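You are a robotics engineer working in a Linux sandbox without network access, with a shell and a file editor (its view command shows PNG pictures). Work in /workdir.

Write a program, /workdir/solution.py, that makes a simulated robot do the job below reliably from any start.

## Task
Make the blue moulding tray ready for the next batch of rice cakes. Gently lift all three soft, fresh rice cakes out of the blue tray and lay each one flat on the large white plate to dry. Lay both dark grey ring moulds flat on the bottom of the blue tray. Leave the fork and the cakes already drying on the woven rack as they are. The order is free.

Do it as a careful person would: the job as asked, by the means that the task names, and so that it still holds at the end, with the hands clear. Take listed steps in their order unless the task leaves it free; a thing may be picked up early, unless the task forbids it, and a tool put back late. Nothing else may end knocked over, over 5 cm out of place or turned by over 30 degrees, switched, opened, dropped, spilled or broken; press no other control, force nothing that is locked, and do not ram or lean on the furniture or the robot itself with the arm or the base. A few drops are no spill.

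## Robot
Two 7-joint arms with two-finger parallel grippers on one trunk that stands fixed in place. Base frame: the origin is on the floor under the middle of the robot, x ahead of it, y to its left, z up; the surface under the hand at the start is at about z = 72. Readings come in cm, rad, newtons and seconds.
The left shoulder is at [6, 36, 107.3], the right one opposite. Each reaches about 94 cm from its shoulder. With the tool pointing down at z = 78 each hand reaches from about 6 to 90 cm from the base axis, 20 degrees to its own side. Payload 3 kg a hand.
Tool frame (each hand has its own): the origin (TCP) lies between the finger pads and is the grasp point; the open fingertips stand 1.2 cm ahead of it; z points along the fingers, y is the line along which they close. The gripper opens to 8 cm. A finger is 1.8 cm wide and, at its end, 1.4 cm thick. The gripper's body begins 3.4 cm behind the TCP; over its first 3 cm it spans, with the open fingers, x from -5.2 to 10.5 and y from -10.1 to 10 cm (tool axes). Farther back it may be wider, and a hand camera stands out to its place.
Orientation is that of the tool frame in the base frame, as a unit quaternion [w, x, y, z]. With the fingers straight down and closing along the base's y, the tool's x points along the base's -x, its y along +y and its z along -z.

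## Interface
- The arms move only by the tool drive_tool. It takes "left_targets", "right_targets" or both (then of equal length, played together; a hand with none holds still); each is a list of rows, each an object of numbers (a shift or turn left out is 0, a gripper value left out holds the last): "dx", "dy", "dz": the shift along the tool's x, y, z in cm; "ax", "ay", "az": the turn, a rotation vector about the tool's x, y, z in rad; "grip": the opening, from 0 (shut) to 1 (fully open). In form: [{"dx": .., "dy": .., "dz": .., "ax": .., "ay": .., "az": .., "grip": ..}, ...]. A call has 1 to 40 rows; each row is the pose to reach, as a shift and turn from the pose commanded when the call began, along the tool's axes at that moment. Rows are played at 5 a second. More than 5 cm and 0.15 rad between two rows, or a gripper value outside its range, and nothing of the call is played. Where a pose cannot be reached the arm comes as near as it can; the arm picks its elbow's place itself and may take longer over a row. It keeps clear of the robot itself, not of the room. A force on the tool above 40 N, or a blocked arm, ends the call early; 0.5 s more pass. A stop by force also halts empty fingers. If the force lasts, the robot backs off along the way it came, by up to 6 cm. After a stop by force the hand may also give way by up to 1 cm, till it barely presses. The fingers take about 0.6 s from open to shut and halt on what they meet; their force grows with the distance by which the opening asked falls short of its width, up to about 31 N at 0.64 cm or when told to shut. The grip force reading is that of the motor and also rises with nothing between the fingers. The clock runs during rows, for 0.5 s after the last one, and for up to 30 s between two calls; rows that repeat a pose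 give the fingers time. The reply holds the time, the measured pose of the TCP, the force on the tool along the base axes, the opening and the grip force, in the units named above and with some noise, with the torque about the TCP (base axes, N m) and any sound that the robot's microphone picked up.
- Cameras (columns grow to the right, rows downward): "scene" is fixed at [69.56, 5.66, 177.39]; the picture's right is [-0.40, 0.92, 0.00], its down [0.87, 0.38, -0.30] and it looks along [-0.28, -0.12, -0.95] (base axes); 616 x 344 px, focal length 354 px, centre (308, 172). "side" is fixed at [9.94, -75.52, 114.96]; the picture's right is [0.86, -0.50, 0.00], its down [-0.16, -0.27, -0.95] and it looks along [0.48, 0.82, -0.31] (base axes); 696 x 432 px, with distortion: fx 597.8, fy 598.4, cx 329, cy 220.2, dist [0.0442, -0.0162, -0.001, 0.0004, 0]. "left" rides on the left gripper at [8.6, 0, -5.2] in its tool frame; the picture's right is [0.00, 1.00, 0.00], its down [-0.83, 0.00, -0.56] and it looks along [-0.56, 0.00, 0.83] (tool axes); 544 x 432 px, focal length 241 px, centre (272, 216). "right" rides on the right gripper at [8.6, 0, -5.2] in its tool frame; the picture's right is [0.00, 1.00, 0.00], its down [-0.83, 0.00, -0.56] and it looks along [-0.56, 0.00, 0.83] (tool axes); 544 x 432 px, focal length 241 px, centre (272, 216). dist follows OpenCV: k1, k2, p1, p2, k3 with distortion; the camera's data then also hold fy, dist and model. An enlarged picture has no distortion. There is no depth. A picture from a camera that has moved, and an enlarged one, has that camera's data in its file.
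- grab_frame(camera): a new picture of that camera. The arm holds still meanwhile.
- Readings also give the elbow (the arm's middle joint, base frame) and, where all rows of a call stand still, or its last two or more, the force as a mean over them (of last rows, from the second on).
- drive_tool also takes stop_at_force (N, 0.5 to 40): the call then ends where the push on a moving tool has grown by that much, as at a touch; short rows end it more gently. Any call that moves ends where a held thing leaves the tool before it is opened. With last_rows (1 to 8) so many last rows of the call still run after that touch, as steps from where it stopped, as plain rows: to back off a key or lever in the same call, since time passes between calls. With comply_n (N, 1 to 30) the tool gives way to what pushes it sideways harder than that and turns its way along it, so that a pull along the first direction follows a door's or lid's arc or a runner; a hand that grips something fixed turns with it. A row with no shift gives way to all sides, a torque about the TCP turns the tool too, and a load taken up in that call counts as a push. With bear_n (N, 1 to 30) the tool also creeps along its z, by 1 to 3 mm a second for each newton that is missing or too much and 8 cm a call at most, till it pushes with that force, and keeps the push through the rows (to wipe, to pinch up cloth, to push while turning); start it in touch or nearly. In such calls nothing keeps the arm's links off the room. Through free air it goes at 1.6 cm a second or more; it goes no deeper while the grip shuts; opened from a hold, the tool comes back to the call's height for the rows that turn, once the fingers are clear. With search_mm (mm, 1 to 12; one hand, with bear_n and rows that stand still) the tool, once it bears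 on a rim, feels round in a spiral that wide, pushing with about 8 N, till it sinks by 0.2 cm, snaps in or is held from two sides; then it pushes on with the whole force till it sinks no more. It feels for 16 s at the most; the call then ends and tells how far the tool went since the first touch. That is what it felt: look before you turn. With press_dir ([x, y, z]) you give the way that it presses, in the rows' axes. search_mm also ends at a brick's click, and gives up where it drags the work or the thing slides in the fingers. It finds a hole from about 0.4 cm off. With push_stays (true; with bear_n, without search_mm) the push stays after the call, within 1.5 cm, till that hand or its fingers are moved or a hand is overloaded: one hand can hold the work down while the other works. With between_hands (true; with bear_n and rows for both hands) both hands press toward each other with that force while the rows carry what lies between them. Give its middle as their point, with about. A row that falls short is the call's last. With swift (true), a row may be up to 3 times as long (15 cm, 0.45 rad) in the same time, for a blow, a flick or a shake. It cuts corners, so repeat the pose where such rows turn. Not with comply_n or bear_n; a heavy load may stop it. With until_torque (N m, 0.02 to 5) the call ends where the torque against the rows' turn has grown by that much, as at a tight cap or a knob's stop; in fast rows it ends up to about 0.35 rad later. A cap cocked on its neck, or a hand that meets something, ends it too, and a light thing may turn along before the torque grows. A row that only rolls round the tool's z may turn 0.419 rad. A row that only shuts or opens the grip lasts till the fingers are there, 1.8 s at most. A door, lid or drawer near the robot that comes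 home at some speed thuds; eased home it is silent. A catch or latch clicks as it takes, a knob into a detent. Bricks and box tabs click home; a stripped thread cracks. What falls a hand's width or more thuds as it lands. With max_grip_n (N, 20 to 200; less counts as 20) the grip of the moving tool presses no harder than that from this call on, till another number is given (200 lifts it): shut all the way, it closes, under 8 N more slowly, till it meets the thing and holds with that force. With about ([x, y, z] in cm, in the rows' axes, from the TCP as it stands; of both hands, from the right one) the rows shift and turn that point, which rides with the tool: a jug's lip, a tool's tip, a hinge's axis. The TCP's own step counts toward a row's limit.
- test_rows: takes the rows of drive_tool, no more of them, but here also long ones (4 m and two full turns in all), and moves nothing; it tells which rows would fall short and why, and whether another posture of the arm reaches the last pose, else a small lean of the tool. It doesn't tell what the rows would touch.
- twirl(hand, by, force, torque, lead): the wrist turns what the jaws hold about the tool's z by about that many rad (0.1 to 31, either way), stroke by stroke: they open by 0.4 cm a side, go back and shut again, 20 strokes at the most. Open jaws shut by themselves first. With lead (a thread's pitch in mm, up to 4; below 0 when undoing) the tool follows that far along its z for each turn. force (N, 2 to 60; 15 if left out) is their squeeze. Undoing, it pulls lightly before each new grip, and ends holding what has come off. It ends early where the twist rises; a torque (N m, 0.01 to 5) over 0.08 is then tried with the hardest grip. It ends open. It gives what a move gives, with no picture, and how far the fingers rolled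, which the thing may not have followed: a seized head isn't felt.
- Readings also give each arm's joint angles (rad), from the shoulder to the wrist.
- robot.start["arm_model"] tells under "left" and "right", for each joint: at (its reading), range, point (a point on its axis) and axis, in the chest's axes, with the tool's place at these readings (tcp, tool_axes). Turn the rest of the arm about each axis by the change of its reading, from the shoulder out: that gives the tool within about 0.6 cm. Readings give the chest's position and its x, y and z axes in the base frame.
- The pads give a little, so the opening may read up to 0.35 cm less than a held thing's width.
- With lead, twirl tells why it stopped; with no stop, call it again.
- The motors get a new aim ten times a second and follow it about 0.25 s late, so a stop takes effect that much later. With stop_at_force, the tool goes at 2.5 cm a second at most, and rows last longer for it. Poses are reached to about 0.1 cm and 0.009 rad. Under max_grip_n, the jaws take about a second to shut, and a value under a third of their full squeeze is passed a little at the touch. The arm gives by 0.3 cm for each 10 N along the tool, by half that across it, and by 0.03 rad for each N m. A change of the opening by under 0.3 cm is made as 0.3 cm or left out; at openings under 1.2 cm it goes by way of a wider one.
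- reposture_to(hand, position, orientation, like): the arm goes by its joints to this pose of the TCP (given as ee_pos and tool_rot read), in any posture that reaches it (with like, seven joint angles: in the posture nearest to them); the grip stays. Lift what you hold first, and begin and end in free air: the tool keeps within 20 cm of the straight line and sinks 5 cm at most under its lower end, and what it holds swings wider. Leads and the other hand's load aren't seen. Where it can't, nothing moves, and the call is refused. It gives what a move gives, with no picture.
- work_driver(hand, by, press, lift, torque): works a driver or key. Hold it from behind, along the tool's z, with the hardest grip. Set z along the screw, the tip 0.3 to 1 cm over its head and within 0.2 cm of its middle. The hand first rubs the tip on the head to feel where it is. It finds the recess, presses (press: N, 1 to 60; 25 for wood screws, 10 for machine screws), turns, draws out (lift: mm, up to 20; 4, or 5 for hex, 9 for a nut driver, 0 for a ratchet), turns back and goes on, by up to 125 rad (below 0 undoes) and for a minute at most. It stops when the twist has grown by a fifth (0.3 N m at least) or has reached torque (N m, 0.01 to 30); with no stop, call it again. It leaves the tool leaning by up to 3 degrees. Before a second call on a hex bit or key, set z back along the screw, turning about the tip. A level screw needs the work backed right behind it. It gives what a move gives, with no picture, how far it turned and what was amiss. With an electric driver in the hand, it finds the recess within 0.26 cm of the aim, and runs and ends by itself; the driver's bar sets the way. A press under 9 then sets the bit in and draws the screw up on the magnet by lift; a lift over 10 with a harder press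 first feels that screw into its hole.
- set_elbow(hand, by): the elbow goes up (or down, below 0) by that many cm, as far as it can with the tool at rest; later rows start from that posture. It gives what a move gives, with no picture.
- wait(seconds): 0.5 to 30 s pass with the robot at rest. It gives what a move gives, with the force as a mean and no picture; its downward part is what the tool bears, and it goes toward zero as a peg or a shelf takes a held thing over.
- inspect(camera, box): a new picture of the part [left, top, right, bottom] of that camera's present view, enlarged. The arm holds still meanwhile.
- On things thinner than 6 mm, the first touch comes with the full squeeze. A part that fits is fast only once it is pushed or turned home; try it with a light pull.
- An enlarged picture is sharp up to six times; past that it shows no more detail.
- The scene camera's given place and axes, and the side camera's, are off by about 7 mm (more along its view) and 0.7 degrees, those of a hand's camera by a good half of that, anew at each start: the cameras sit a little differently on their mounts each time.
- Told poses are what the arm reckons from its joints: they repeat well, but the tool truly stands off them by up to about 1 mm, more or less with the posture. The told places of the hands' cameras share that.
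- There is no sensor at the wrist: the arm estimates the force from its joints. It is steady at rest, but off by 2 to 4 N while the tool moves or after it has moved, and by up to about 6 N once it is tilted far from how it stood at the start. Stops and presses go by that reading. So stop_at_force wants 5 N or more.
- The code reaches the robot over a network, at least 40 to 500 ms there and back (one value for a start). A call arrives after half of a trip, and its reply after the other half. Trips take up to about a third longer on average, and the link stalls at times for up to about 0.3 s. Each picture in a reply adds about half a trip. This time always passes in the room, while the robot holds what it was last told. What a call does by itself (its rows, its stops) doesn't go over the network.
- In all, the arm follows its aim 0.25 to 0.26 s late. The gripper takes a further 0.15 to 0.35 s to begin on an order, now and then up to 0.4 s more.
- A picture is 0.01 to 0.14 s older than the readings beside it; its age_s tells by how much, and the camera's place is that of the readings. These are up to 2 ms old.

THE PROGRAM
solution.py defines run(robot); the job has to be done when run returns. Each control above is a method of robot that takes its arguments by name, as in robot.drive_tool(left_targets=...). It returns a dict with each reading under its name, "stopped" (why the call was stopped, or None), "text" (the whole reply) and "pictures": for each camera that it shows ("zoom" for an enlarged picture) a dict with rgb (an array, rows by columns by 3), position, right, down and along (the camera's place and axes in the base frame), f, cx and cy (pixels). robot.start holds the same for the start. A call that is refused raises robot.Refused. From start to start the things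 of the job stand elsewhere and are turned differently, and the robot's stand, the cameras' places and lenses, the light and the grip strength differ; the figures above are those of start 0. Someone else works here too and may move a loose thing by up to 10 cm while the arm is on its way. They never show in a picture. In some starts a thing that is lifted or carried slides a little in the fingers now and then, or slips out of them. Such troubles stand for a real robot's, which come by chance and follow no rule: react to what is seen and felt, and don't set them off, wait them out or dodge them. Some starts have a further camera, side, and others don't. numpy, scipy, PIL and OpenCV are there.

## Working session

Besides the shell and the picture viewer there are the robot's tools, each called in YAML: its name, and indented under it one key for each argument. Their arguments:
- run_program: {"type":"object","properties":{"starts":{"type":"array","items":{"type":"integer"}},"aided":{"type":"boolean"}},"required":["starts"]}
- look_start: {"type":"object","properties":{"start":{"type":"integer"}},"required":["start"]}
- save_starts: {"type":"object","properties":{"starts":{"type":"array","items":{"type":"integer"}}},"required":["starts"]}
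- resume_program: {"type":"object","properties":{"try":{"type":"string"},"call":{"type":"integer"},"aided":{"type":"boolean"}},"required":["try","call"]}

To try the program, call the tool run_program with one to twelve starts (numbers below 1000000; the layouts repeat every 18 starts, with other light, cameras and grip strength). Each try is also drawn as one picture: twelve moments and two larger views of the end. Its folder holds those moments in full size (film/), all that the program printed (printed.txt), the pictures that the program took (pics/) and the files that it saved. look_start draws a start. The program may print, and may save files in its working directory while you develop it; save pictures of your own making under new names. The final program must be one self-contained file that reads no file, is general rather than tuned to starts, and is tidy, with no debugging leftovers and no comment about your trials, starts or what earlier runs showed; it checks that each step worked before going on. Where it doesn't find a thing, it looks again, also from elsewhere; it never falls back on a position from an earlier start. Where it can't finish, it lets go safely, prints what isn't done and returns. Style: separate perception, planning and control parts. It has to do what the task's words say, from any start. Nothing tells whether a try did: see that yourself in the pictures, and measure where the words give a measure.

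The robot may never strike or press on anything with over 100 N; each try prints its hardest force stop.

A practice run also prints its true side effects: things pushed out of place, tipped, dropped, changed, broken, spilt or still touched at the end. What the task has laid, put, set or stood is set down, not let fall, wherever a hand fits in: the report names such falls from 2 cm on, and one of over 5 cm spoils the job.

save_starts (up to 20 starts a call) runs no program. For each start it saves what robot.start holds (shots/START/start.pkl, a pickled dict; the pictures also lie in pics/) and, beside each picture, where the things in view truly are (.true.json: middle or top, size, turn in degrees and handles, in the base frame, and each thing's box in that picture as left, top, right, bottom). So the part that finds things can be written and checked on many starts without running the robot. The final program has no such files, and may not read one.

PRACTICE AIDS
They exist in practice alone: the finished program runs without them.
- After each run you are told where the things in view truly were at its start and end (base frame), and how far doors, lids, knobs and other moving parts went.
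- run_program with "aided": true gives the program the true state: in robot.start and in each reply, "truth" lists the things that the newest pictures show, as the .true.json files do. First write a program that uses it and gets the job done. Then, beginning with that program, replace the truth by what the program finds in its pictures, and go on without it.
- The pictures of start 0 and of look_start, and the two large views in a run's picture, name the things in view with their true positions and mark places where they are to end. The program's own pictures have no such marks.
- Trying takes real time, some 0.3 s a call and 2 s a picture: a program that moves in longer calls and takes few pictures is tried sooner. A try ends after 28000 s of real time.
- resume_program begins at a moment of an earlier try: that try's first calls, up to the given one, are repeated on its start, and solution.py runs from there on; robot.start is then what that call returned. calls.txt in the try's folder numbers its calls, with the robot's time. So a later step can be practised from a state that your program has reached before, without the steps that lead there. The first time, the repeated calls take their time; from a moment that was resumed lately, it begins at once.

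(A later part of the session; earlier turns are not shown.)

```bash
cd /workdir && ls && ls dev src && cat dev/build.sh && cat src/a_head.py src/b_perception.py
```

```text
dev
pics
runs
shots
solution.py
src
src_v1
src_v2
src_v3
start0
dev:
build.sh
dry.pkl
dry.py
ed.py
ev2.py
ev_cakes.py
ev_close.py
ev_held.py
ev_plate.py
ev_rack.py
ev_scene.py
exp_a.py
exp_b.py
exp_body.py
exp_dent.py
exp_grip.py
exp_hold.py
exp_trace.py
exp_trace2.py
far.py
fault.py
geo.py
hook.py
lib.py
lifts.py
m.png
m2.png
mont.py
only_plate.py
ov.py
ov0.png
ov1.png
ov2.png
pics.py
rp.py
sh.py
sum.py
t1.py
t2.py
t3.py
t4.py
t5.py
t6.py
t7.py
t8.py
t9.py
tc.py
tcol.py
tfit.py
tp.py
tq.py
tr.py

src:
a_head.py
b_perception.py
c_planning.py
d_control.py
e_job.py
#!/bin/bash
# build.sh [dev-hook files...]: final file when no hook is given
cd /workdir
if [ $# -eq 0 ]; then cat src/[a-e]_*.py | grep -v '# DEV$' > solution.py; else cat src/[a-e]_*.py "$@" > solution.py; fi
python3 -m pyflakes solution.py 2>/dev/null; python3 -c "import ast;ast.parse(open('solution.py').read())"; wc -l solution.py
"""Move the three fresh rice cakes from the blue tray to the white plate, then lay the two
ring moulds in the tray.

Lengths are in cm, angles in rad, places in the robot's base frame. The parts are:
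perception (pictures to things), planning (things to hand poses), control (hand poses to
robot calls) and the job, which surveys, moves one thing and surveys again till all is done.
"""
from contextlib import suppress
from dataclasses import dataclass, field, replace
from itertools import combinations, product

import cv2
import numpy as np
from scipy.optimize import minimize
from scipy.spatial.transform import Rotation


@dataclass(frozen=True)
class Kind:
    """A kind of thing to be moved. Its outline shows at the height of its waist. Approach and
    release are openings of the hand; gap is the room left under the fingers as they let go."""
    name: str
    count: int
    destination: str
    radius: float
    height: float
    waist: float
    approach: float
    release: float
    gap: float


CAKE = Kind("rice cake", 3, "plate", radius=2.5, height=1.7, waist=0.65,
            approach=6.4, release=5.3, gap=0.5)
RING = Kind("ring mould", 2, "tray", radius=2.95, height=1.2, waist=0.6,
            approach=7.4, release=7.0, gap=0.2)
RING_WALL = 0.35
# A cake is too soft to be felt, so it is held by a set opening that only just carries it,
# and by narrower ones in later attempts.
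CAKE_HOLDS = (4.05, 3.9, 3.6)

# What the things lie on.
RACK_Z = 72.0
PLATE_RADIUS, PLATE_WELL, PLATE_SHOULDER = 13.55, 6.7, 8.8
PLATE_FLOOR_Z, PLATE_SHOULDER_Z, PLATE_RIM_Z = 72.8, 74.25, 74.8
TRAY_HALF, TRAY_CORNER = np.array([18.15, 14.0]), 3.0
TRAY_FLOOR_Z, TRAY_RIM_Z = 72.35, 77.25
TRAY_RIM_WIDTH, TRAY_WALL_INSET = 1.3, 3.2

# The robot. The hand's measures are in its tool frame.
SIDES = {"left": 1, "right": -1}
SHOULDER = np.array([6.0, 36.0, 107.3])
WRIST_REACH, WRIST_BACK, WRIST_ASIDE = (26.0, 71.3), 20.73, 8.8
WRIST_TURN, WRIST_TURN_MIDDLE = 2.65, np.pi / 4
FULL_OPENING = 8.0
CAMERA_PLACE = np.array([8.645, 0.0, -5.22])
CAMERA_AXES = np.array([[0.0, 1.0, 0.0], [-0.8271, 0.0, -0.562], [-0.562, 0.0, 0.8271]])


class StepFailed(Exception):
    """A step did not have its effect. The job looks again and goes on from what it sees."""


class NoRoom(StepFailed):
    """There is no place to lay a thing down."""


def unit(angle):
    return np.stack([np.cos(angle), np.sin(angle)], -1)


def circle(count):
    return unit(np.arange(count) * 2 * np.pi / count)


def grid(centre, half, step):
    ticks = np.arange(-half, half + step / 2, step)
    return np.stack(np.meshgrid(centre[0] + ticks, centre[1] + ticks, indexing="ij"), -1)


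def at_height(xy, z):
    xy = np.asarray(xy, float)
    return np.concatenate([xy, np.broadcast_to(z, xy.shape[:-1])[..., None]], -1)


def distance(a, b):
    """Horizontal distance."""
    return np.linalg.norm(np.asarray(a)[..., :2] - np.asarray(b)[..., :2], axis=-1)


@dataclass
class Tray:
    xy: np.ndarray
    yaw: float
    rim_z = TRAY_RIM_Z
    floor_inset = TRAY_WALL_INSET

    @property
    def axes(self):
        return np.array([unit(self.yaw), unit(self.yaw + np.pi / 2)])

    def inset(self, xy):
        """How far points lie inside the outer edge (below 0: outside)."""
        beyond = np.abs((np.asarray(xy) - self.xy) @ self.axes.T) - (TRAY_HALF - TRAY_CORNER)
        return (TRAY_CORNER - np.linalg.norm(np.maximum(beyond, 0), axis=-1)
                - np.minimum(beyond.max(-1), 0))

    def height(self, xy):
        return np.interp(self.inset(xy), [TRAY_RIM_WIDTH, TRAY_WALL_INSET],
                         [TRAY_RIM_Z, TRAY_FLOOR_Z])

    def outline(self):
        """Points along the four straight outer edges, and their outward normals."""
        points, normals = [], []
        for axis, sign in product((0, 1), (1, -1)):
            length = TRAY_HALF[1 - axis] - TRAY_CORNER
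            for along in np.arange(-length, length, 0.7):
                normals.append(sign * self.axes[axis])
                points.append(self.xy + normals[-1] * TRAY_HALF[axis]
                              + along * self.axes[1 - axis])
        return np.array(points), np.array(normals)


@dataclass
class Plate:
    xy: np.ndarray
    rim_z = PLATE_RIM_Z
    floor_inset = PLATE_RADIUS - PLATE_WELL

    def inset(self, xy):
        """How far points lie inside the outer edge (below 0: outside)."""
        return PLATE_RADIUS - distance(xy, self.xy)

    def height(self, xy):
        return np.interp(distance(xy, self.xy), [PLATE_WELL, PLATE_SHOULDER, PLATE_RADIUS],
                         [PLATE_FLOOR_Z, PLATE_SHOULDER_Z, PLATE_RIM_Z])


@dataclass(eq=False)
class Thing:
    """A cake or a ring on a support ("tray", "plate" or "rack"), whose height there is ground.
    Its match is the share of its outline that was seen."""
    kind: Kind
    support: str
    xy: np.ndarray
    ground: float
    match: float = 0.0

    def among(self, things):
        """Whether one of these things lies at the same place."""
        return any(distance(self.xy, other.xy) < 2 for other in things)


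@dataclass
class Scene:
    """What is known of the work place. Dishes are the tray and the plate, by name. To be left
    alone are the clutter in the tray (its top points) and the drying cakes (their middles)."""
    dishes: dict = field(default_factory=dict)
    things: list = field(default_factory=list)
    clutter: np.ndarray = field(default_factory=lambda: np.zeros((0, 3)))
    drying: list = field(default_factory=list)

    def of_kind(self, kind):
        return [thing for thing in self.things if thing.kind is kind]

    def on(self, support):
        return [thing for thing in self.things if thing.support == support]

    def without(self, thing):
        return replace(self, things=[other for other in self.things if other is not thing])

    def ground(self, support, xy):
        return RACK_Z if support == "rack" else float(self.dishes[support].height(xy))

    def add(self, things):
        """Take in newly seen things; each replaces what was known at its place."""
        self.things = things + [old for old in self.things if not old.among(things)]

    def keep_best_seen(self):
        """Keep no more things of each kind than there are."""
        self.things = [thing for kind in (CAKE, RING) for thing in
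                       sorted(self.of_kind(kind), key=lambda thing: -thing.match)[:kind.count]]

    def trim_drying(self):
        """No drying cake lies where one of the things does."""
        self.drying = [place for place in self.drying if all(
            distance(place, thing.xy) > thing.kind.radius + 1.5 for thing in self.things)]

    def clear(self, support):
        self.things = [thing for thing in self.things if thing.support != support]
        if support == "tray":
            self.clutter = self.clutter[:0]


# ---------------------------------------------------------------------------- perception

OUTLINE_BLUR = 0.6


def blur(image, sigma):
    return cv2.GaussianBlur(image.astype(np.float32), (0, 0), sigma)


def disc(radius, step):
    return cv2.getStructuringElement(cv2.MORPH_ELLIPSE, (2 * round(radius / step) + 1,) * 2)


def lookup(image, pixels):
    """Interpolated values of an image at pixel places given in an array of rows by columns."""
    return cv2.remap(image, (pixels - 0.5).astype(np.float32), None, cv2.INTER_LINEAR)


def tool_pixels(picture, points, mount_error):
    """Where points of the tool frame show in a hand camera's picture."""
    local = (points - CAMERA_PLACE - mount_error) @ CAMERA_AXES.T
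    return picture["f"] * local[..., :2] / local[..., 2:] + [picture["cx"], picture["cy"]]


def measure_mount_error(picture, opening):
    """How far the camera truly sits from its told place, from the outline of the dark finger
    pads. Gives the shift in the tool frame and the quality of the match."""
    inner, outer = opening / 2 + 0.05, opening / 2 + 0.94
    shoulder, front, back, low, high = opening / 2 + 0.82, 0.88, -0.82, 0.93, -0.59
    edges = np.array([[(front, outer, low), (front, outer, high)],
                      [(front, shoulder, high), (back, shoulder, high)],
                      [(front, inner, low), (front, outer, low)],
                      [(back, shoulder, high), (back, inner, high)]])
    edges = np.concatenate([edges, edges * [1, -1, 1]])
    pads = np.repeat([[front, opening / 2 + 0.5, high], [front, -opening / 2 - 0.5, high]], 4, 0)
    ends = tool_pixels(picture, edges, 0)
    normals = (ends[:, 1] - ends[:, 0])[:, ::-1] * [-1, 1]
    normals /= np.linalg.norm(normals, axis=1, keepdims=True)
    normals *= np.sign(((ends[:, 0] - tool_pixels(picture, pads, 0)) * normals).sum(1))[:, None]
    shares = np.linspace(0.12, 0.88, 10)[:, None]
    points = (edges[:, :1] + shares * (edges[:, 1:] - edges[:, :1])).reshape(-1, 3)
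    normals = np.repeat(normals, len(shares), 0)
    light = np.log(blur(picture["rgb"].max(2), 0.8) + 10)

    def match(shifts, gap, gain):
        pixels = tool_pixels(picture, points, shifts[:, None])
        rise = lookup(light, pixels + gap * normals) - lookup(light, pixels - gap * normals)
        return np.tanh(gain * rise).mean(1)

    ticks = np.arange(-1.4, 1.41, 0.1)
    shifts = np.array(list(product(ticks, ticks, ticks)))
    rough = shifts[np.argmax(match(shifts, 2.5, 2.0))]
    fine = minimize(lambda shift: -match(shift[None], 1.2, 0.7)[0], rough, method="Nelder-Mead",
                    options={"initial_simplex": rough + 0.04 * np.eye(4, 3), "xatol": 0.003})
    return fine.x, -fine.fun


class View:
    """A hand camera's picture, as feature images that are read at points of the room."""

    def __init__(self, picture, mount_error, opening, holding=False):
        self.picture, self.mount_error = picture, mount_error
        self.axes = np.array([picture["right"], picture["down"], picture["along"]], float)
        self.position = picture["position"] + (CAMERA_AXES @ mount_error) @ self.axes
        red, green, blue = np.moveaxis(np.log(blur(picture["rgb"], 1.0) + 12), 2, 0)
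        self.light = np.log(blur(picture["rgb"].mean(2), 0.6) + 12)
        self.blue = np.minimum(green, blue) - red - 3 * np.maximum(green - blue - 0.08, 0)
        self.green = green - np.maximum(red, blue)
        self.cool = blue - red
        self.white = np.minimum(np.minimum(red, green), blue)
        self.uncovered = self._uncovered(opening, holding)

    def _uncovered(self, opening, holding):
        """The part of the picture that neither the hand nor its load hides."""
        mask = np.zeros(self.light.shape, np.uint8)
        mask[2:int(0.915 * len(mask)), 2:-2] = 1
        levels = [(1.3, 1.1, -0.2, 1.7), (-0.8, 1.1, -0.2, 1.8), (-3.5, 1.5, 0.6, 3.2)]
        solids = [[(x * half, side * (opening / 2 + y), z)
                   for z, half, *span in pair for x in (1, -1) for y in span]
                  for side in (1, -1) for pair in (levels[:2], levels[1:])]
        if holding:
            solids.append(np.concatenate([at_height(3.3 * circle(16), z) for z in (-0.7, 2.0)]))
        for solid in solids:
            pixels = tool_pixels(self.picture, np.array(solid), self.mount_error)
            cv2.fillConvexPoly(mask, cv2.convexHull(np.round(pixels).astype(np.int32)), 0)
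        return mask

    def pixels(self, points):
        local = (points - self.position) @ self.axes.T
        pixels = self.picture["f"] * local[..., :2] / np.maximum(local[..., 2:], 1e-3)
        return np.clip(pixels + [self.picture["cx"], self.picture["cy"]], 0, self.light.shape[::-1])

    def sees(self, points):
        """Which points of the room are in sight."""
        columns, rows = np.moveaxis(self.pixels(points).astype(int), -1, 0)
        return np.pad(self.uncovered, (0, 1))[rows, columns] > 0

    def read(self, feature, xy, z):
        """A feature's values at points (rows by columns) of height z, and which are in sight."""
        points = at_height(xy, z)
        return lookup(feature, self.pixels(points)), self.sees(points)

    def slant(self, xy, z):
        """Sideways run of the line of sight for each cm of height."""
        return (xy - self.position[:2]) / (self.position[2] - z)

    def footprint(self, half, step):
        """A grid over the piece of the work top that the camera looks at."""
        ahead = self.axes[2] - 0.2 * self.axes[1]
        middle = self.position + ahead * (RACK_Z - self.position[2]) / ahead[2]
        return grid(middle[:2], half, step)

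    def scale(self, xy, z):
        """Pixels for each cm at a place."""
        return self.picture["f"] / max((at_height(xy, z) - self.position) @ self.axes[2], 5.0)

    def grain(self, scale):
        """Feature image of rice grains: how much the light varies in the direction in which it
        varies least, so that the edges of shadows do not count."""
        down, across = np.gradient(blur(self.light, 0.05 * scale))
        a, b, c = (blur(term, 0.2 * scale) for term in (down ** 2, across ** 2, down * across))
        return scale * np.sqrt(np.maximum(a + b - np.hypot(a - b, 2 * c), 0))


def edge_offsets(view, feature, points, normals, z, reach, least):
    """Where the feature falls most steeply along each normal, and whether it falls by least.
    Also tells which of these lines are in sight."""
    steps = np.linspace(-reach, reach, 41)
    values, seen = view.read(feature, points[:, None] + steps[:, None] * normals[:, None], z)
    values = cv2.blur(values, (3, 1))
    fall = np.maximum(values[:, :-4] - values[:, 4:], 0)
    near_peak = np.abs(np.arange(fall.shape[1]) - fall.argmax(1)[:, None]) <= 3
    weights = fall ** 2 * near_peak + 1e-12
    offsets = (weights * steps[2:-2]).sum(1) / weights.sum(1)
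    seen = seen.all(1)
    return offsets, seen & (fall.max(1) > least), seen


def robust_solve(terms, offsets, found, tolerance, stiffness=0.01):
    """Least squares that ignores stray offsets. Gives the solution and the rows that agree."""
    weights = found.astype(float)
    damping = np.diag(np.broadcast_to(stiffness, terms.shape[1]))
    for scale in (8, 4, 2, 1.4, 1, 1):
        solution = np.linalg.solve(terms.T * weights @ terms + damping, terms.T * weights @ offsets)
        misses = offsets - terms @ solution
        weights = found / (1 + (misses / (scale * tolerance)) ** 2) ** 2
    return solution, found & (np.abs(misses) < 2 * tolerance)


def shifted(values, radius, count, step):
    """Copies of a map that hold the values found at this radius, one for each direction."""
    return np.array([np.roll(values, tuple(-np.round(radius * way / step).astype(int)), (0, 1))
                     for way in circle(count)])


def peaks(score, xy, least, spacing):
    """Places of the highest scores, best first, at least a spacing apart."""
    score, places = score.copy(), []
    while score.max() > least:
        places.append(xy[np.unravel_index(score.argmax(), score.shape)])
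        score[distance(xy, places[-1]) < spacing] = least
    return places


def track_tray(view, tray):
    """The tray's pose refined on its edges, or None if the edges in sight are not there."""
    for span in (1.5, 0.8):
        points, normals = tray.outline()
        offsets, found, seen = edge_offsets(view, view.blue, points, normals, TRAY_RIM_Z,
                                            span, 0.05)
        arms = points - tray.xy
        turn = (arms[:, 0] * normals[:, 1] - arms[:, 1] * normals[:, 0]) / 10
        rise = (view.slant(points, TRAY_RIM_Z) * normals).sum(1)
        change, agree = robust_solve(np.column_stack([normals, turn, rise]), offsets, found, 0.15,
                                     [2.0, 2.0, 2.0, 5.0])
        if agree.sum() < max(0.6 * seen.sum(), 8):
            return None
        tray = Tray(tray.xy + change[:2], tray.yaw + change[2] / 10)
    return tray


def find_tray(view):
    """The tray: a blue rectangle of the right size, wholly in sight."""
    step = 0.3
    xy = view.footprint(50, step)
    blue, seen = view.read(view.blue, xy, TRAY_RIM_Z)
    mask = cv2.morphologyEx(((blue > 0.3) & seen).astype(np.uint8), cv2.MORPH_OPEN, np.ones((3, 3)))
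    count, labels, stats, _ = cv2.connectedComponentsWithStats(mask)
    if count < 2:
        return None
    patch = xy[labels == 1 + stats[1:, cv2.CC_STAT_AREA].argmax()].astype(np.float32)
    centre, size, degrees = cv2.minAreaRect(patch)
    if np.abs(np.sort(size)[::-1] - 2 * TRAY_HALF).max() > 2.5:
        return None
    return track_tray(view, Tray(np.array(centre), np.radians(degrees + 90 * (size[1] > size[0]))))


def track_plate(view, plate):
    """The plate's place refined on its outline, or None if the outline is not there."""
    normals = circle(96)
    for span in (1.5, 1.0):
        points = plate.xy + PLATE_RADIUS * normals
        offsets, found, seen = edge_offsets(view, view.white, points, normals, PLATE_RIM_Z,
                                            span, 0.06)
        rise = (view.slant(points, PLATE_RIM_Z) * normals).sum(1)
        change, agree = robust_solve(np.column_stack([normals, rise]), offsets, found, 0.2,
                                     [0.3, 0.3, 0.5])
        if agree.sum() < max(0.6 * seen.sum(), 20) or abs(change[2]) > 1.2:
            return None
        plate = Plate(plate.xy + change[:2])
    return plate


def find_plate(view):
    """The plate: a disc of the right size that is whiter than what lies round it."""
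    step = 0.5
    xy = view.footprint(60, step)
    white, seen = view.read(view.white, xy, PLATE_RIM_Z)
    inner, outer = (shifted(white, PLATE_RADIUS + d, 48, step) for d in (-0.9, 0.9))
    both = np.logical_and(*(shifted(seen, PLATE_RADIUS + d, 48, step) for d in (-0.9, 0.9)))
    score = (np.tanh((inner - outer) / 0.3) * both).sum(0) / np.maximum(both.sum(0), 22)
    plates = (track_plate(view, Plate(place)) for place in peaks(score, xy, 0.5, 4)[:3])
    return next(filter(None, plates), None)


FIND_DISH = {"tray": find_tray, "plate": find_plate}


def support_map(view, scene, support, step):
    """A grid over a support, the height of its ground, and the cells that show that support."""
    if support == "rack":
        xy, ground = view.footprint(min(50, 1.6 * (view.position[2] - RACK_Z)), step), RACK_Z
    else:
        centre = scene.dishes[support].xy
        xy, ground = grid(centre, 22, step), scene.ground(support, centre)
    level = ground + 0.7
    shows = view.sees(at_height(xy, level))
    for name, dish in scene.dishes.items():
        inset = dish.inset(xy - view.slant(xy, level) * (dish.rim_z - level))
        shows &= inset > 0.7 if name == support else (inset < -0.3) | (support == "tray")
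    return xy, ground, shows


def cake_feature(view, support, place, z):
    """The feature in which rice stands out from this support, and by how much at least."""
    scale = view.scale(place, z)
    if support == "tray":
        return -view.blue, 0.3
    if support == "plate":
        return np.log(view.grain(scale) + 0.02) - 6 * blur(view.cool, 0.15 * scale), 1.2
    evenly_light = cv2.morphologyEx(view.light, cv2.MORPH_OPEN, disc(0.9, 1 / scale))
    return blur(view.cool + 0.25 * evenly_light, 0.15 * scale), 0.2


def ring_feature(view, support):
    """The feature in which a ring stands out from this support, and by how much at least."""
    if support == "tray":
        return -view.blue, 0.12
    if support == "plate":
        return -view.white, 0.3
    return view.cool, 0.05


def refine(view, scene, kind, support, xy):
    """A thing measured on its outline near a place, or None if no such outline is there."""
    level = scene.ground(support, xy) + kind.waist
    if kind is CAKE:
        feature, contrast = cake_feature(view, support, xy, level)
        half_height, least, enough = 0.35, 0.12 * contrast, 0.6
    else:
        feature, contrast = ring_feature(view, support)
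        half_height, least, enough = RING.height / 2, 0.4 * contrast, 0.45
    normals = circle(48)
    oval = unit(2 * np.arctan2(normals[:, 1], normals[:, 0]))
    terms = np.column_stack([normals, np.ones(len(normals)), oval])
    for span in (1.0, 0.7, 0.7):
        smear = half_height * np.abs(normals @ view.slant(xy, level))
        points = xy + (kind.radius + smear)[:, None] * normals
        offsets, found, _ = edge_offsets(view, feature, points, normals, level, span, least)
        change, agree = robust_solve(terms, offsets, found, 0.18, [0.1, 0.1, 0.3, 2.0, 2.0])
        xy = xy + change[:2]
    if agree.mean() < enough:
        return None
    return Thing(kind, support, xy, scene.ground(support, xy), agree.mean())


def cake_places(view, scene, support):
    """Middles of discs of rice. In a dish they stand out from the whole of it; on the patchy
    weave of the rack only from what lies next to them."""
    step = 0.2
    xy, ground, shows = support_map(view, scene, support, step)
    if not shows.any():
        return []
    feature, contrast = cake_feature(view, support, xy[shows].mean(0), ground)
    values = view.read(feature, xy, ground + CAKE.waist)[0]
    if support != "rack":
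        rice = blur(shows & (values > np.percentile(values[shows], 35) + contrast), 0.25 / step)
        depth = step * cv2.distanceTransform((rice > 0.5).astype(np.uint8), cv2.DIST_L2, 5)
        return peaks(np.where(depth < 4.5, blur(depth, 0.3 / step), 0), xy, 1.4, 3.6)
    radii = CAKE.radius - 0.6, CAKE.radius + 0.7
    inner, outer = (shifted(values, radius, 24, step) for radius in radii)
    both = np.logical_and(*(shifted(shows, radius, 24, step) for radius in radii))
    falls = np.clip((np.minimum(inner, blur(values, 3)) - outer) / contrast, -0.5, 1)
    score = shows * (falls * both).sum(0) / np.maximum(both.sum(0), 14)
    return peaks(blur(score, 1), xy, 0.48, 4)


def ring_places(view, scene, support):
    """Middles of grey circles that differ from the support both inside and outside."""
    step = 0.2
    xy, ground, shows = support_map(view, scene, support, step)
    feature, contrast = ring_feature(view, support)
    level = ground + RING.waist
    values = blur(view.read(feature, xy, level)[0], 0.6)
    shows &= view.read(view.green, xy, level)[0] < 0.12
    radius = RING.radius - RING_WALL / 2
    wall, inner, outer = (shifted(values, radius + d, 20, step) for d in (0, -1.1, 1.1))
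    standing_out = np.where(shifted(shows, radius, 20, step), wall - np.maximum(inner, outer), 0)
    return peaks(np.sort(standing_out, axis=0)[5:12].mean(0), xy, contrast, 4)


def find_things(view, scene, kind, support):
    """The things of one kind that a view shows on a support, the best seen first."""
    places = (cake_places if kind is CAKE else ring_places)(view, scene, support)
    candidates = filter(None, (refine(view, scene, kind, support, place) for place in places))
    things = []
    for thing in sorted(candidates, key=lambda thing: -thing.match):
        if all(distance(thing.xy, other.xy) > 1.4 * kind.radius for other in things):
            things.append(thing)
    return things


def find_clutter(view, scene):
    """Top points of what else lies in the tray: the fork, but not loose grains."""
    step = 0.25
    xy, ground, shows = support_map(view, scene, "tray", step)
    blue = view.read(view.blue, xy, ground + 0.6)[0]
    mask = shows & (blue < 0.75 * cv2.morphologyEx(blue, cv2.MORPH_CLOSE, np.ones((17, 17))))
    for thing in scene.things:
        mask &= distance(xy, thing.xy) > thing.kind.radius + OUTLINE_BLUR
    _, labels, stats, _ = cv2.connectedComponentsWithStats(mask.astype(np.uint8))
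    mask &= stats[labels, cv2.CC_STAT_AREA] * step ** 2 > 3.5
    return at_height(xy[mask], ground + 1.5)


def observe(view, scene, support, kinds):
    """Add what a view shows on a support to the scene. Gives the things seen."""
    things = [thing for kind in kinds for thing in find_things(view, scene, kind, support)]
    scene.add(things)
    if support == "tray":
        out_of_sight = scene.clutter[~view.sees(scene.clutter)]
        scene.clutter = np.concatenate([find_clutter(view, scene), out_of_sight])
    return things


def read_scene(views):
    """The scene that some views show. Where they differ on a dish, the nearer view counts."""
    scene = Scene()
    for name, find in FIND_DISH.items():
        sightings = {distance(view.position, dish.xy): dish
                     for view, dish in zip(views, map(find, views)) if dish}
        if sightings:
            scene.dishes[name] = sightings[min(sightings)]
    for name, dish in scene.dishes.items():
        for view in sorted(views, key=lambda view: -distance(view.position, dish.xy)):
            observe(view, scene, name, (CAKE, RING))
    rings = [ring for view in views for ring in find_things(view, scene, RING, "rack")]
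    for ring in sorted(rings, key=lambda ring: ring.match):
        scene.add([ring])
    scene.keep_best_seen()
    scene.drying = [place for view in views for place in cake_places(view, scene, "rack")]
    scene.trim_drying()
    return scene


def add_stray_cakes(views, scene, drying):
    """Add fresh cakes that have fallen onto the rack on the way from the tray to the plate.
    Drying holds the middles of the cakes that were on the rack at the outset."""
    way = np.linspace(scene.dishes["tray"].xy, scene.dishes["plate"].xy, 20)
    strays = [cake for view in views for cake in find_things(view, scene, CAKE, "rack")
              if distance(way, cake.xy).min() < PLATE_RADIUS + CAKE.radius
              and all(distance(place, cake.xy) > CAKE.radius for place in drying)]
    for cake in sorted(strays, key=lambda cake: -cake.match):
        if len(scene.of_kind(CAKE)) < CAKE.count and not cake.among(scene.things):
            scene.add([cake])
    scene.trim_drying()


def missing(scene):
    """The names of what the job needs and the scene lacks."""
    return ([name for name in FIND_DISH if name not in scene.dishes]
            + [kind.name for kind in (CAKE, RING) if len(scene.of_kind(kind)) < kind.count])


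def tray_stays(view, tray):
    """Whether, seen from close by, the blue ends where the tray's edge should be."""
    step = 0.5
    xy = grid(view.position, 22, step)
    blue, seen = view.read(view.blue, xy, TRAY_RIM_Z)
    slant = view.slant(xy, TRAY_RIM_Z)
    margin = 0.7 + 0.4 * np.linalg.norm(slant, axis=-1)
    at_rim, at_floor = tray.inset(xy), tray.inset(xy + slant * (TRAY_RIM_Z - TRAY_FLOOR_Z))
    lacking = (at_rim > margin) & (at_floor < TRAY_WALL_INSET) & (blue < 0.15)
    excess = (at_rim < -margin) & (at_floor < 0) & (blue > 0.3)
    LOG("tray_stays", (seen & lacking).sum() * step ** 2, (seen & excess).sum() * step ** 2)  # DEV
    return (seen & (lacking | excess)).sum() * step ** 2 < 8


def plate_stays(view, plate):
    """Whether, seen from close by, the plate's outline is about where it should be."""
    seen = track_plate(view, plate)
    return seen is not None and distance(seen.xy, plate.xy) < 1.4


DISH_STAYS = {"tray": tray_stays, "plate": plate_stays}


def held_patch(view, feature, rows, columns):
    """The part of a feature image round the top of a cake between the fingers."""
    column, row = tool_pixels(view.picture, np.array([0.4, 0, 0.1]), view.mount_error).astype(int)
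    return feature[row - rows:row + rows, column - columns:column + columns]


def shows_rice(view):
    """Whether grains of rice fill the space between the fingers."""
    grain = view.grain(view.picture["f"] / np.linalg.norm(CAMERA_PLACE))
    LOG("grain", round(float(np.percentile(held_patch(view, grain, 20, 30), 25)), 2))  # DEV
    return np.percentile(held_patch(view, grain, 20, 30), 25) > 0.3


def cake_slide(before, after):
    """How far the pattern of grains between the fingers has slid from one view to the next."""
    likeness = cv2.matchTemplate(held_patch(after, blur(after.light, 1.0), 50, 45),
                                 held_patch(before, blur(before.light, 1.0), 20, 30),
                                 cv2.TM_CCOEFF_NORMED)
    shift = np.unravel_index(likeness.argmax(), likeness.shape) - np.array(likeness.shape) // 2
    pixels_per_cm = before.picture["f"] * CAMERA_PLACE[0] / (CAMERA_PLACE @ CAMERA_PLACE)
    LOG("NCC", round(float(likeness.max()), 2), shift)  # DEV
    return np.linalg.norm(shift) / pixels_per_cm
```

```bash
cd /workdir && cat src/c_planning.py src/d_control.py
```

```text
# ------------------------------------------------------------------------------ planning

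CARRY_Z, SURVEY_Z, TURNING_DISTANCE = 80.8, 112.0, 54.0
TILTS = [(0, 0.025), (0, -0.025)] + [(pitch, 0) for pitch in np.arange(-0.7, 0.35, 0.1)]
CROWDING_COSTS = {0.2: 12.0, 0.6: 2.5, 1.0: 1.0, 1.6: 0.4}
HIGHEST_COST, NO_PLACE_COST = 16.0, 150.0


@dataclass
class Pose:
    """A pose of the TCP. Its angles are heading, pitch and roll. With all three 0 the fingers
    point down and the camera looks ahead; a pitch below 0 raises the camera."""
    position: np.ndarray
    angles: np.ndarray

    def raised(self, by):
        return Pose(self.position + [0, 0, by], self.angles)

    def aloft(self):
        """The pose itself, or straight above it at the height at which things are carried."""
        return self.raised(max(CARRY_Z - self.position[2], 0))


def rotation(angles):
    return Rotation.from_euler("ZYX", np.multiply(angles, [1, -1, 1])).as_matrix() * [-1, 1, -1]


def shoulder(side):
    return SHOULDER * [1, SIDES[side], 1]


def nearer_side(*places):
    return min(SIDES, key=lambda side: distance(np.array(places), shoulder(side)).max())


def middle_heading(side, position):
    """The heading in the middle of the range through which the wrist can turn at a place."""
    offset = position - shoulder(side)
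    return np.arctan2(offset[..., 1], offset[..., 0]) - SIDES[side] * WRIST_TURN_MIDDLE


def reachable(side, position, angles, slack=0.0):
    along = rotation(angles)[..., 2]
    offset = position - shoulder(side)
    aside = offset - along * (offset * along).sum(-1, keepdims=True)
    aside /= np.linalg.norm(aside, axis=-1, keepdims=True)
    stretch = np.linalg.norm(offset - WRIST_BACK * along - WRIST_ASIDE * aside, axis=-1)
    twist = np.abs(angles[..., 0] - middle_heading(side, position))
    return ((WRIST_REACH[0] - slack < stretch) & (stretch < WRIST_REACH[1] + slack)
            & (twist < WRIST_TURN + slack / 4))


def camera_pose(xy, pitch):
    """The pose that puts the hand's camera high above a place."""
    angles = np.array([0.0, pitch, 0.0])
    return Pose(at_height(xy, SURVEY_Z) - rotation(angles) @ CAMERA_PLACE, angles)


def park_pose(side):
    return Pose(np.array([60.0, 45.0 * SIDES[side], 105.0]), np.zeros(3))


def hand_outline(narrow, wide):
    """Points on the underside of the hand, with the fingers anywhere between two openings."""
    def slab(x_range, y_range, z, step):
        ticks = [np.linspace(low, high, int(np.ceil((high - low) / step)) + 1)
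                 for low, high in (x_range, y_range)]
        return at_height(list(product(*ticks)), z)

    finger = np.concatenate([slab((-half, half), (narrow / 2, wide / 2 + thickness), z, step)
                             for z, half, thickness, step in
                             ((1.2, 0.9, 1.4, 0.5), (-0.4, 1.0, 1.9, 1.0), (-1.9, 1.3, 2.6, 1.0))])
    body = [slab((-2.0, 2.0), (-9.6, 9.6), -3.45, 1.0),
            slab((-3.2, 3.2), (-10.1, 10.1), -4.5, 2.0),
            slab((-5.2, -3.2), (-5.0, 5.0), -4.5, 1.2),
            slab((3.2, 10.3), (-2.5, 2.5), -4.9, 1.2)]
    return np.concatenate([finger, finger * [1, -1, 1], *body])


class Terrain:
    """A height map of all that the hand could meet round a place."""
    HALF, STEP = 30, 0.2

    def __init__(self, scene, centre):
        xy = grid(centre, self.HALF, self.STEP)
        self.corner = xy[0, 0]
        height = np.full(xy.shape[:2], RACK_Z)
        for dish in scene.dishes.values():
            height = np.maximum(height, np.where(dish.inset(xy) > 0, dish.height(xy), 0))
        drying = [Thing(CAKE, "rack", place, RACK_Z) for place in scene.drying]
        for thing in scene.things + drying:
            if distance(thing.xy, centre) < self.HALF:
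                covered = distance(xy, thing.xy) < thing.kind.radius
                height[covered] = np.maximum(height[covered], thing.ground + thing.kind.height)
        np.maximum.at(height, self._cells(scene.clutter), scene.clutter[:, 2])
        self.widened = {margin: cv2.dilate(height, disc(margin, self.STEP))
                        for margin in CROWDING_COSTS}

    def _cells(self, points):
        cells = np.round((points[..., :2] - self.corner) / self.STEP).astype(int)
        cells = np.clip(cells, 0, round(2 * self.HALF / self.STEP))
        return cells[..., 0], cells[..., 1]

    def crowding(self, points):
        """For each set of points, a cost that grows as they come near to anything."""
        cells = self._cells(points)
        depths = {margin: (height[cells] - points[..., 2]).max(-1)
                  for margin, height in self.widened.items()}
        return sum(cost * np.clip(depths[margin] / 0.3, 0, 1)
                   for margin, cost in CROWDING_COSTS.items())


@dataclass(frozen=True)
class Stance:
    """How the fingers stand round a thing: their range of openings, how far ahead of the TCP its
    middle lies, and the gaps under the fingertips that will do, each with a cost."""
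    openings: tuple
    depth: float
    gaps: dict


def grasp_stance(kind):
    return Stance((2 * kind.radius, kind.approach), 0.55, {0.02: 0.0, 0.37: 6.3})


def release_stance(kind):
    return Stance((kind.release - 1.2, kind.release), 1.3,
                  {kind.gap + more: 5 * more for more in (0.0, 0.4, 0.8, 1.3)})


class HandPlanner:
    """Chooses how the hand of one side stands with its fingers round a place. It prefers room,
    and angles like the given ones. Balks are earlier poses that could not be taken; their
    headings are shunned."""

    def __init__(self, side, terrain, stance, like, balks):
        self.side, self.terrain, self.balks = side, terrain, balks
        options = np.array([(heading, *tilt, *gap) for heading, tilt, gap in
                            product(np.arange(-4.5, 4.6, 0.15), TILTS, stance.gaps.items())])
        changes = np.abs(options[:, :3] - like)
        costs = changes @ [0.12, 5.0, 120.0] + 2.0 * (changes[:, 1] > 0.05) + options[:, 4]
        order = np.argsort(costs)
        self.angles, self.costs = options[order, :3], costs[order]
        turns = rotation(self.angles)
        self.outlines = hand_outline(*stance.openings) @ turns.transpose(0, 2, 1)
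        self.offsets = -stance.depth * turns[..., 2]
        self.offsets[:, 2] = options[order, 3] - self.outlines[..., 2].min(1)

    def best(self, xy, ground):
        """The cheapest pose and its cost; None and infinity where there is none."""
        positions = at_height(xy, ground) + self.offsets
        costs = self.costs.copy()
        for balk in self.balks:
            if distance(balk.position, xy) < 2:
                costs += 4 * (np.abs(np.sin(self.angles[:, 0] - balk.angles[0])) < 0.4)
        options = np.flatnonzero(reachable(self.side, positions, self.angles))
        pose, least = None, HIGHEST_COST
        for batch in np.split(options, range(60, len(options), 60)):
            if not len(batch) or self.costs[batch[0]] >= least:
                break
            outlines = self.outlines[batch] + positions[batch, None]
            totals = costs[batch] + self.terrain.crowding(outlines)
            if totals.min() < least:
                chosen = batch[totals.argmin()]
                pose, least = Pose(positions[chosen], self.angles[chosen]), totals.min()
        return pose, least if pose else np.inf


def side_for(scene, thing):
    return nearer_side(thing.xy, scene.dishes[thing.kind.destination].xy)


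def plan_grasp(scene, thing, side, heading, balks):
    """The pose in which to take a thing, and its cost."""
    terrain = Terrain(scene.without(thing), thing.xy)
    planner = HandPlanner(side, terrain, grasp_stance(thing.kind), (heading, 0, 0), balks)
    return planner.best(thing.xy, thing.ground)


def spot_options(scene, kind):
    """Places in the destination where a thing could lie flat, and a cost for each."""
    dish = scene.dishes[kind.destination]
    if kind is CAKE:
        radii = np.array([2.0, 3.7, 4.2, 4.7])
        spots = (dish.xy + radii[:, None, None] * circle(24)).reshape(-1, 2)
        return spots, np.repeat([1.0, 0.0, 0.5, 3.0], 24)
    spots = dish.xy + grid((0, 0), 10, 2.5).reshape(-1, 2) @ dish.axes
    spots = spots[dish.inset(spots) > dish.floor_inset + kind.radius + 1.0]
    return spots, 0.05 * distance(spots, dish.xy)


def gap_cost(gap):
    """The cost of a gap between a laid thing and its neighbour."""
    return np.interp(gap, [0.1, 0.2, 0.6, 1.3, 3.0], [2 * NO_PLACE_COST, 12.0, 3.0, 0.3, 0.0])


def plan_set_down(scene, kind, side, like, balks):
    """The pose in which to lay a thing down so that room is left for those still to come."""
    dish, laid = scene.dishes[kind.destination], scene.on(kind.destination)
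    spots, costs = spot_options(scene, kind)
    for thing in laid:
        costs = costs + gap_cost(distance(spots, thing.xy) - kind.radius - thing.kind.radius)
    to_clutter = distance(spots[:, None], scene.clutter).min(1, initial=np.inf)
    costs = costs + gap_cost(to_clutter - kind.radius - 1.0)
    spots, costs = spots[costs < HIGHEST_COST], costs[costs < HIGHEST_COST]
    planner = HandPlanner(side, Terrain(scene, dish.xy), release_stance(kind), like, balks)
    plans = [planner.best(spot, scene.ground(kind.destination, spot)) for spot in spots]
    costs = costs + [cost for _, cost in plans]
    if not np.isfinite(costs).any():
        raise NoRoom(f"no free place in reach for a {kind.name}")
    costs = np.minimum(costs, NO_PLACE_COST)
    to_come = np.clip(kind.count - sum(thing.kind is kind for thing in laid), 1, len(spots))
    sets = np.array(list(combinations(range(len(spots)), to_come)))
    totals = costs[sets].sum(1)
    for first, second in combinations(sets.T, 2):
        totals += gap_cost(distance(spots[first], spots[second]) - 2 * kind.radius)
    chosen = [plans[index][0] for index in sets[totals.argmin()] if plans[index][0]]
    return min(chosen, key=lambda pose: (pose.angles[1], -distance(pose.position, shoulder(side))))


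def lies_well(scene, thing):
    """Whether a thing lies on the level floor of its destination, and on nothing else."""
    if thing.support != thing.kind.destination:
        return False
    dish, radius = scene.dishes[thing.support], thing.kind.radius
    overhang = 1.2 if thing.kind is CAKE else 0.2
    return (dish.inset(thing.xy) > dish.floor_inset + radius - overhang
            and (distance(scene.clutter, thing.xy) > radius + OUTLINE_BLUR + 0.25).all()
            and all(distance(thing.xy, other.xy) > 0.85 * (radius + other.kind.radius)
                    for other in scene.on(thing.support) if other is not thing))


def next_in_turn(scene, things, to_lay_anew, balks):
    """Cakes come before rings. Of these, first come those that must be laid anew, then those
    still to be brought, and last those that only seem to lie badly; among equals the easiest."""
    def turn(thing):
        return (thing.kind is RING, not thing.among(to_lay_anew),
                thing.support == thing.kind.destination)

    return min((thing for thing in things if turn(thing) == min(map(turn, things))),
               key=lambda thing: plan_grasp(scene, thing, side_for(scene, thing), 0, balks)[1])


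def route(side, start, goal):
    """Poses from start to goal, over all that stands on the work top. If the hand cannot turn
    within reach on the straight way, it turns at an easy distance from the shoulder."""
    start, goal = start.aloft(), goal.aloft()
    if all(reachable(side, pose.position, pose.angles, slack=0.4)
           for pose in eased_path([start, goal], 2.0, 0.1)):
        return [start, goal]
    outward = ((start.position + goal.position) / 2 - shoulder(side))[:2]
    place = at_height(shoulder(side)[:2] + TURNING_DISTANCE * outward / np.linalg.norm(outward),
                      max(start.position[2], goal.position[2]))
    return [start, Pose(place, start.angles), Pose(place, goal.angles), goal]


def eased_path(poses, step, turn):
    """Poses along straight legs that start and end gently, at most step and turn apart."""
    knots = np.array([[*pose.position, *pose.angles] for pose in poses])
    legs = np.diff(knots, axis=0)
    efforts = np.maximum(np.linalg.norm(legs[:, :3], axis=1) / step,
                         np.abs(legs[:, 3:]).sum(1) / turn)
    marks = np.concatenate([[0], np.cumsum(efforts + 1e-6)])
    speeds = np.ones(int(np.ceil(marks[-1])) + 3)
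    for count, share in enumerate((0.25, 0.5, 0.75)[:len(speeds) // 2]):
        speeds[[count, -1 - count]] = share
    samples = np.cumsum(speeds) * marks[-1] / speeds.sum()
    rows = np.column_stack([np.interp(samples, marks, column) for column in knots.T])
    return [Pose(row[:3], row[3:]) for row in rows]


# ------------------------------------------------------------------------------- control

FREE, LOADED, CAREFUL, CREEP = (4.0, 0.13), (1.8, 0.1), (0.5, 0.03), (0.15, 0.03)
ROWS_PER_CALL, TURN_PER_CALL = 40, 2.6
TOUCH_FORCE, BUMP_FORCE, GRIP_FORCE = 5, 10, 20
WOUND_UP = 1.5


def tool_row(start, pose):
    """A pose as a shift and a turn along the tool's axes at the start."""
    into_tool = rotation(start.angles).T
    shift = into_tool @ (pose.position - start.position)
    turn = Rotation.from_matrix(into_tool @ rotation(pose.angles)).as_rotvec()
    return dict(zip(("dx", "dy", "dz", "ax", "ay", "az"), map(float, [*shift, *turn])))


class Arm:
    """One arm with its gripper and its camera. Paces are (cm, rad) for each row."""

    def __init__(self, robot, side):
        self.robot, self.side, self.readings = robot, side, robot.start
        self.mount_errors = []
        self.load = None

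    @property
    def pose(self):
        position = np.array(self.readings[f"{self.side}_ee_pos"], float)
        turn = Rotation.from_quat(np.roll(self.readings[f"{self.side}_tool_rot"], -1)).as_matrix()
        angles = Rotation.from_matrix(turn * [-1, 1, -1]).as_euler("ZYX") * [1, -1, 1]
        middle = middle_heading(self.side, position)
        angles[0] = middle + (angles[0] - middle + np.pi) % (2 * np.pi) - np.pi
        return Pose(position, angles)

    @property
    def opening(self):
        return self.readings[f"{self.side}_width"]

    def look(self):
        picture = self.robot.grab_frame(camera=self.side)["pictures"][self.side]
        if self.opening > FULL_OPENING - 0.15 and len(self.mount_errors) < 4:
            self.mount_errors.append(measure_mount_error(picture, FULL_OPENING))
        mount_error = max(self.mount_errors, key=lambda entry: entry[1], default=[np.zeros(3)])[0]
        return View(picture, mount_error, self.opening, self.load is not None)

    def _drive(self, rows, **options):
        self.readings = self.robot.drive_tool(**{f"{self.side}_targets": rows}, **options)
        return not self.readings["stopped"]

    def is_at(self, pose):
        return (np.linalg.norm(self.pose.position - pose.position) < 1.0
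                and np.abs(self.pose.angles - pose.angles).sum() < 0.1)

    def follow(self, poses, pace, **options):
        """Go through the poses. False if the hand was stopped or fell short."""
        path = eased_path([self.pose, *poses], *pace)
        while path:
            start, leg = self.pose, [path.pop(0)]
            while (path and len(leg) < ROWS_PER_CALL
                   and np.abs(path[0].angles - start.angles).sum() < TURN_PER_CALL):
                leg.append(path.pop(0))
            if not (self._drive([tool_row(start, pose) for pose in leg], **options)
                    and self.is_at(leg[-1])):
                return False
        return True

    def travel(self, goal):
        """Go to a pose, or above it if it lies under the carrying height. Whether it got there."""
        return self.follow(route(self.side, self.pose, goal), LOADED if self.load else FREE)

    def unwind(self):
        """If the arm has wound itself up, take a posture like its first. For free air only."""
        first, now = (readings[f"{self.side}_joint angles"]
                      for readings in (self.robot.start, self.readings))
        if np.abs(np.subtract(now, first))[:3].max() > WOUND_UP:
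            with suppress(self.robot.Refused):
                self.readings = self.robot.reposture_to(
                    hand=self.side, position=self.readings[f"{self.side}_ee_pos"],
                    orientation=self.readings[f"{self.side}_tool_rot"], like=first)

    def rise(self, by):
        return self.follow([self.pose.raised(by)], CAREFUL)

    def descend(self, goal, beyond, tolerance):
        """Lower the hand to a pose, or by so much beyond it, unless it touches something first.
        False if that happened more than the tolerance above the pose."""
        self.follow([goal.raised(tolerance + 0.6)], CAREFUL, stop_at_force=BUMP_FORCE)
        for _ in range(2):
            self.follow([goal.raised(-beyond)], CREEP, stop_at_force=TOUCH_FORCE)
            if self.pose.position[2] < goal.position[2] + tolerance:
                return True
        return False

    def set_opening(self, width, **options):
        """Open or close the fingers; the order is repeated if they fall short of it."""
        way = np.sign(width - self.opening)
        for _ in range(2):
            self._drive([{"grip": width / FULL_OPENING}], **options)
            if width == 0 or way * (width - self.opening) < 0.2:
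                return
```

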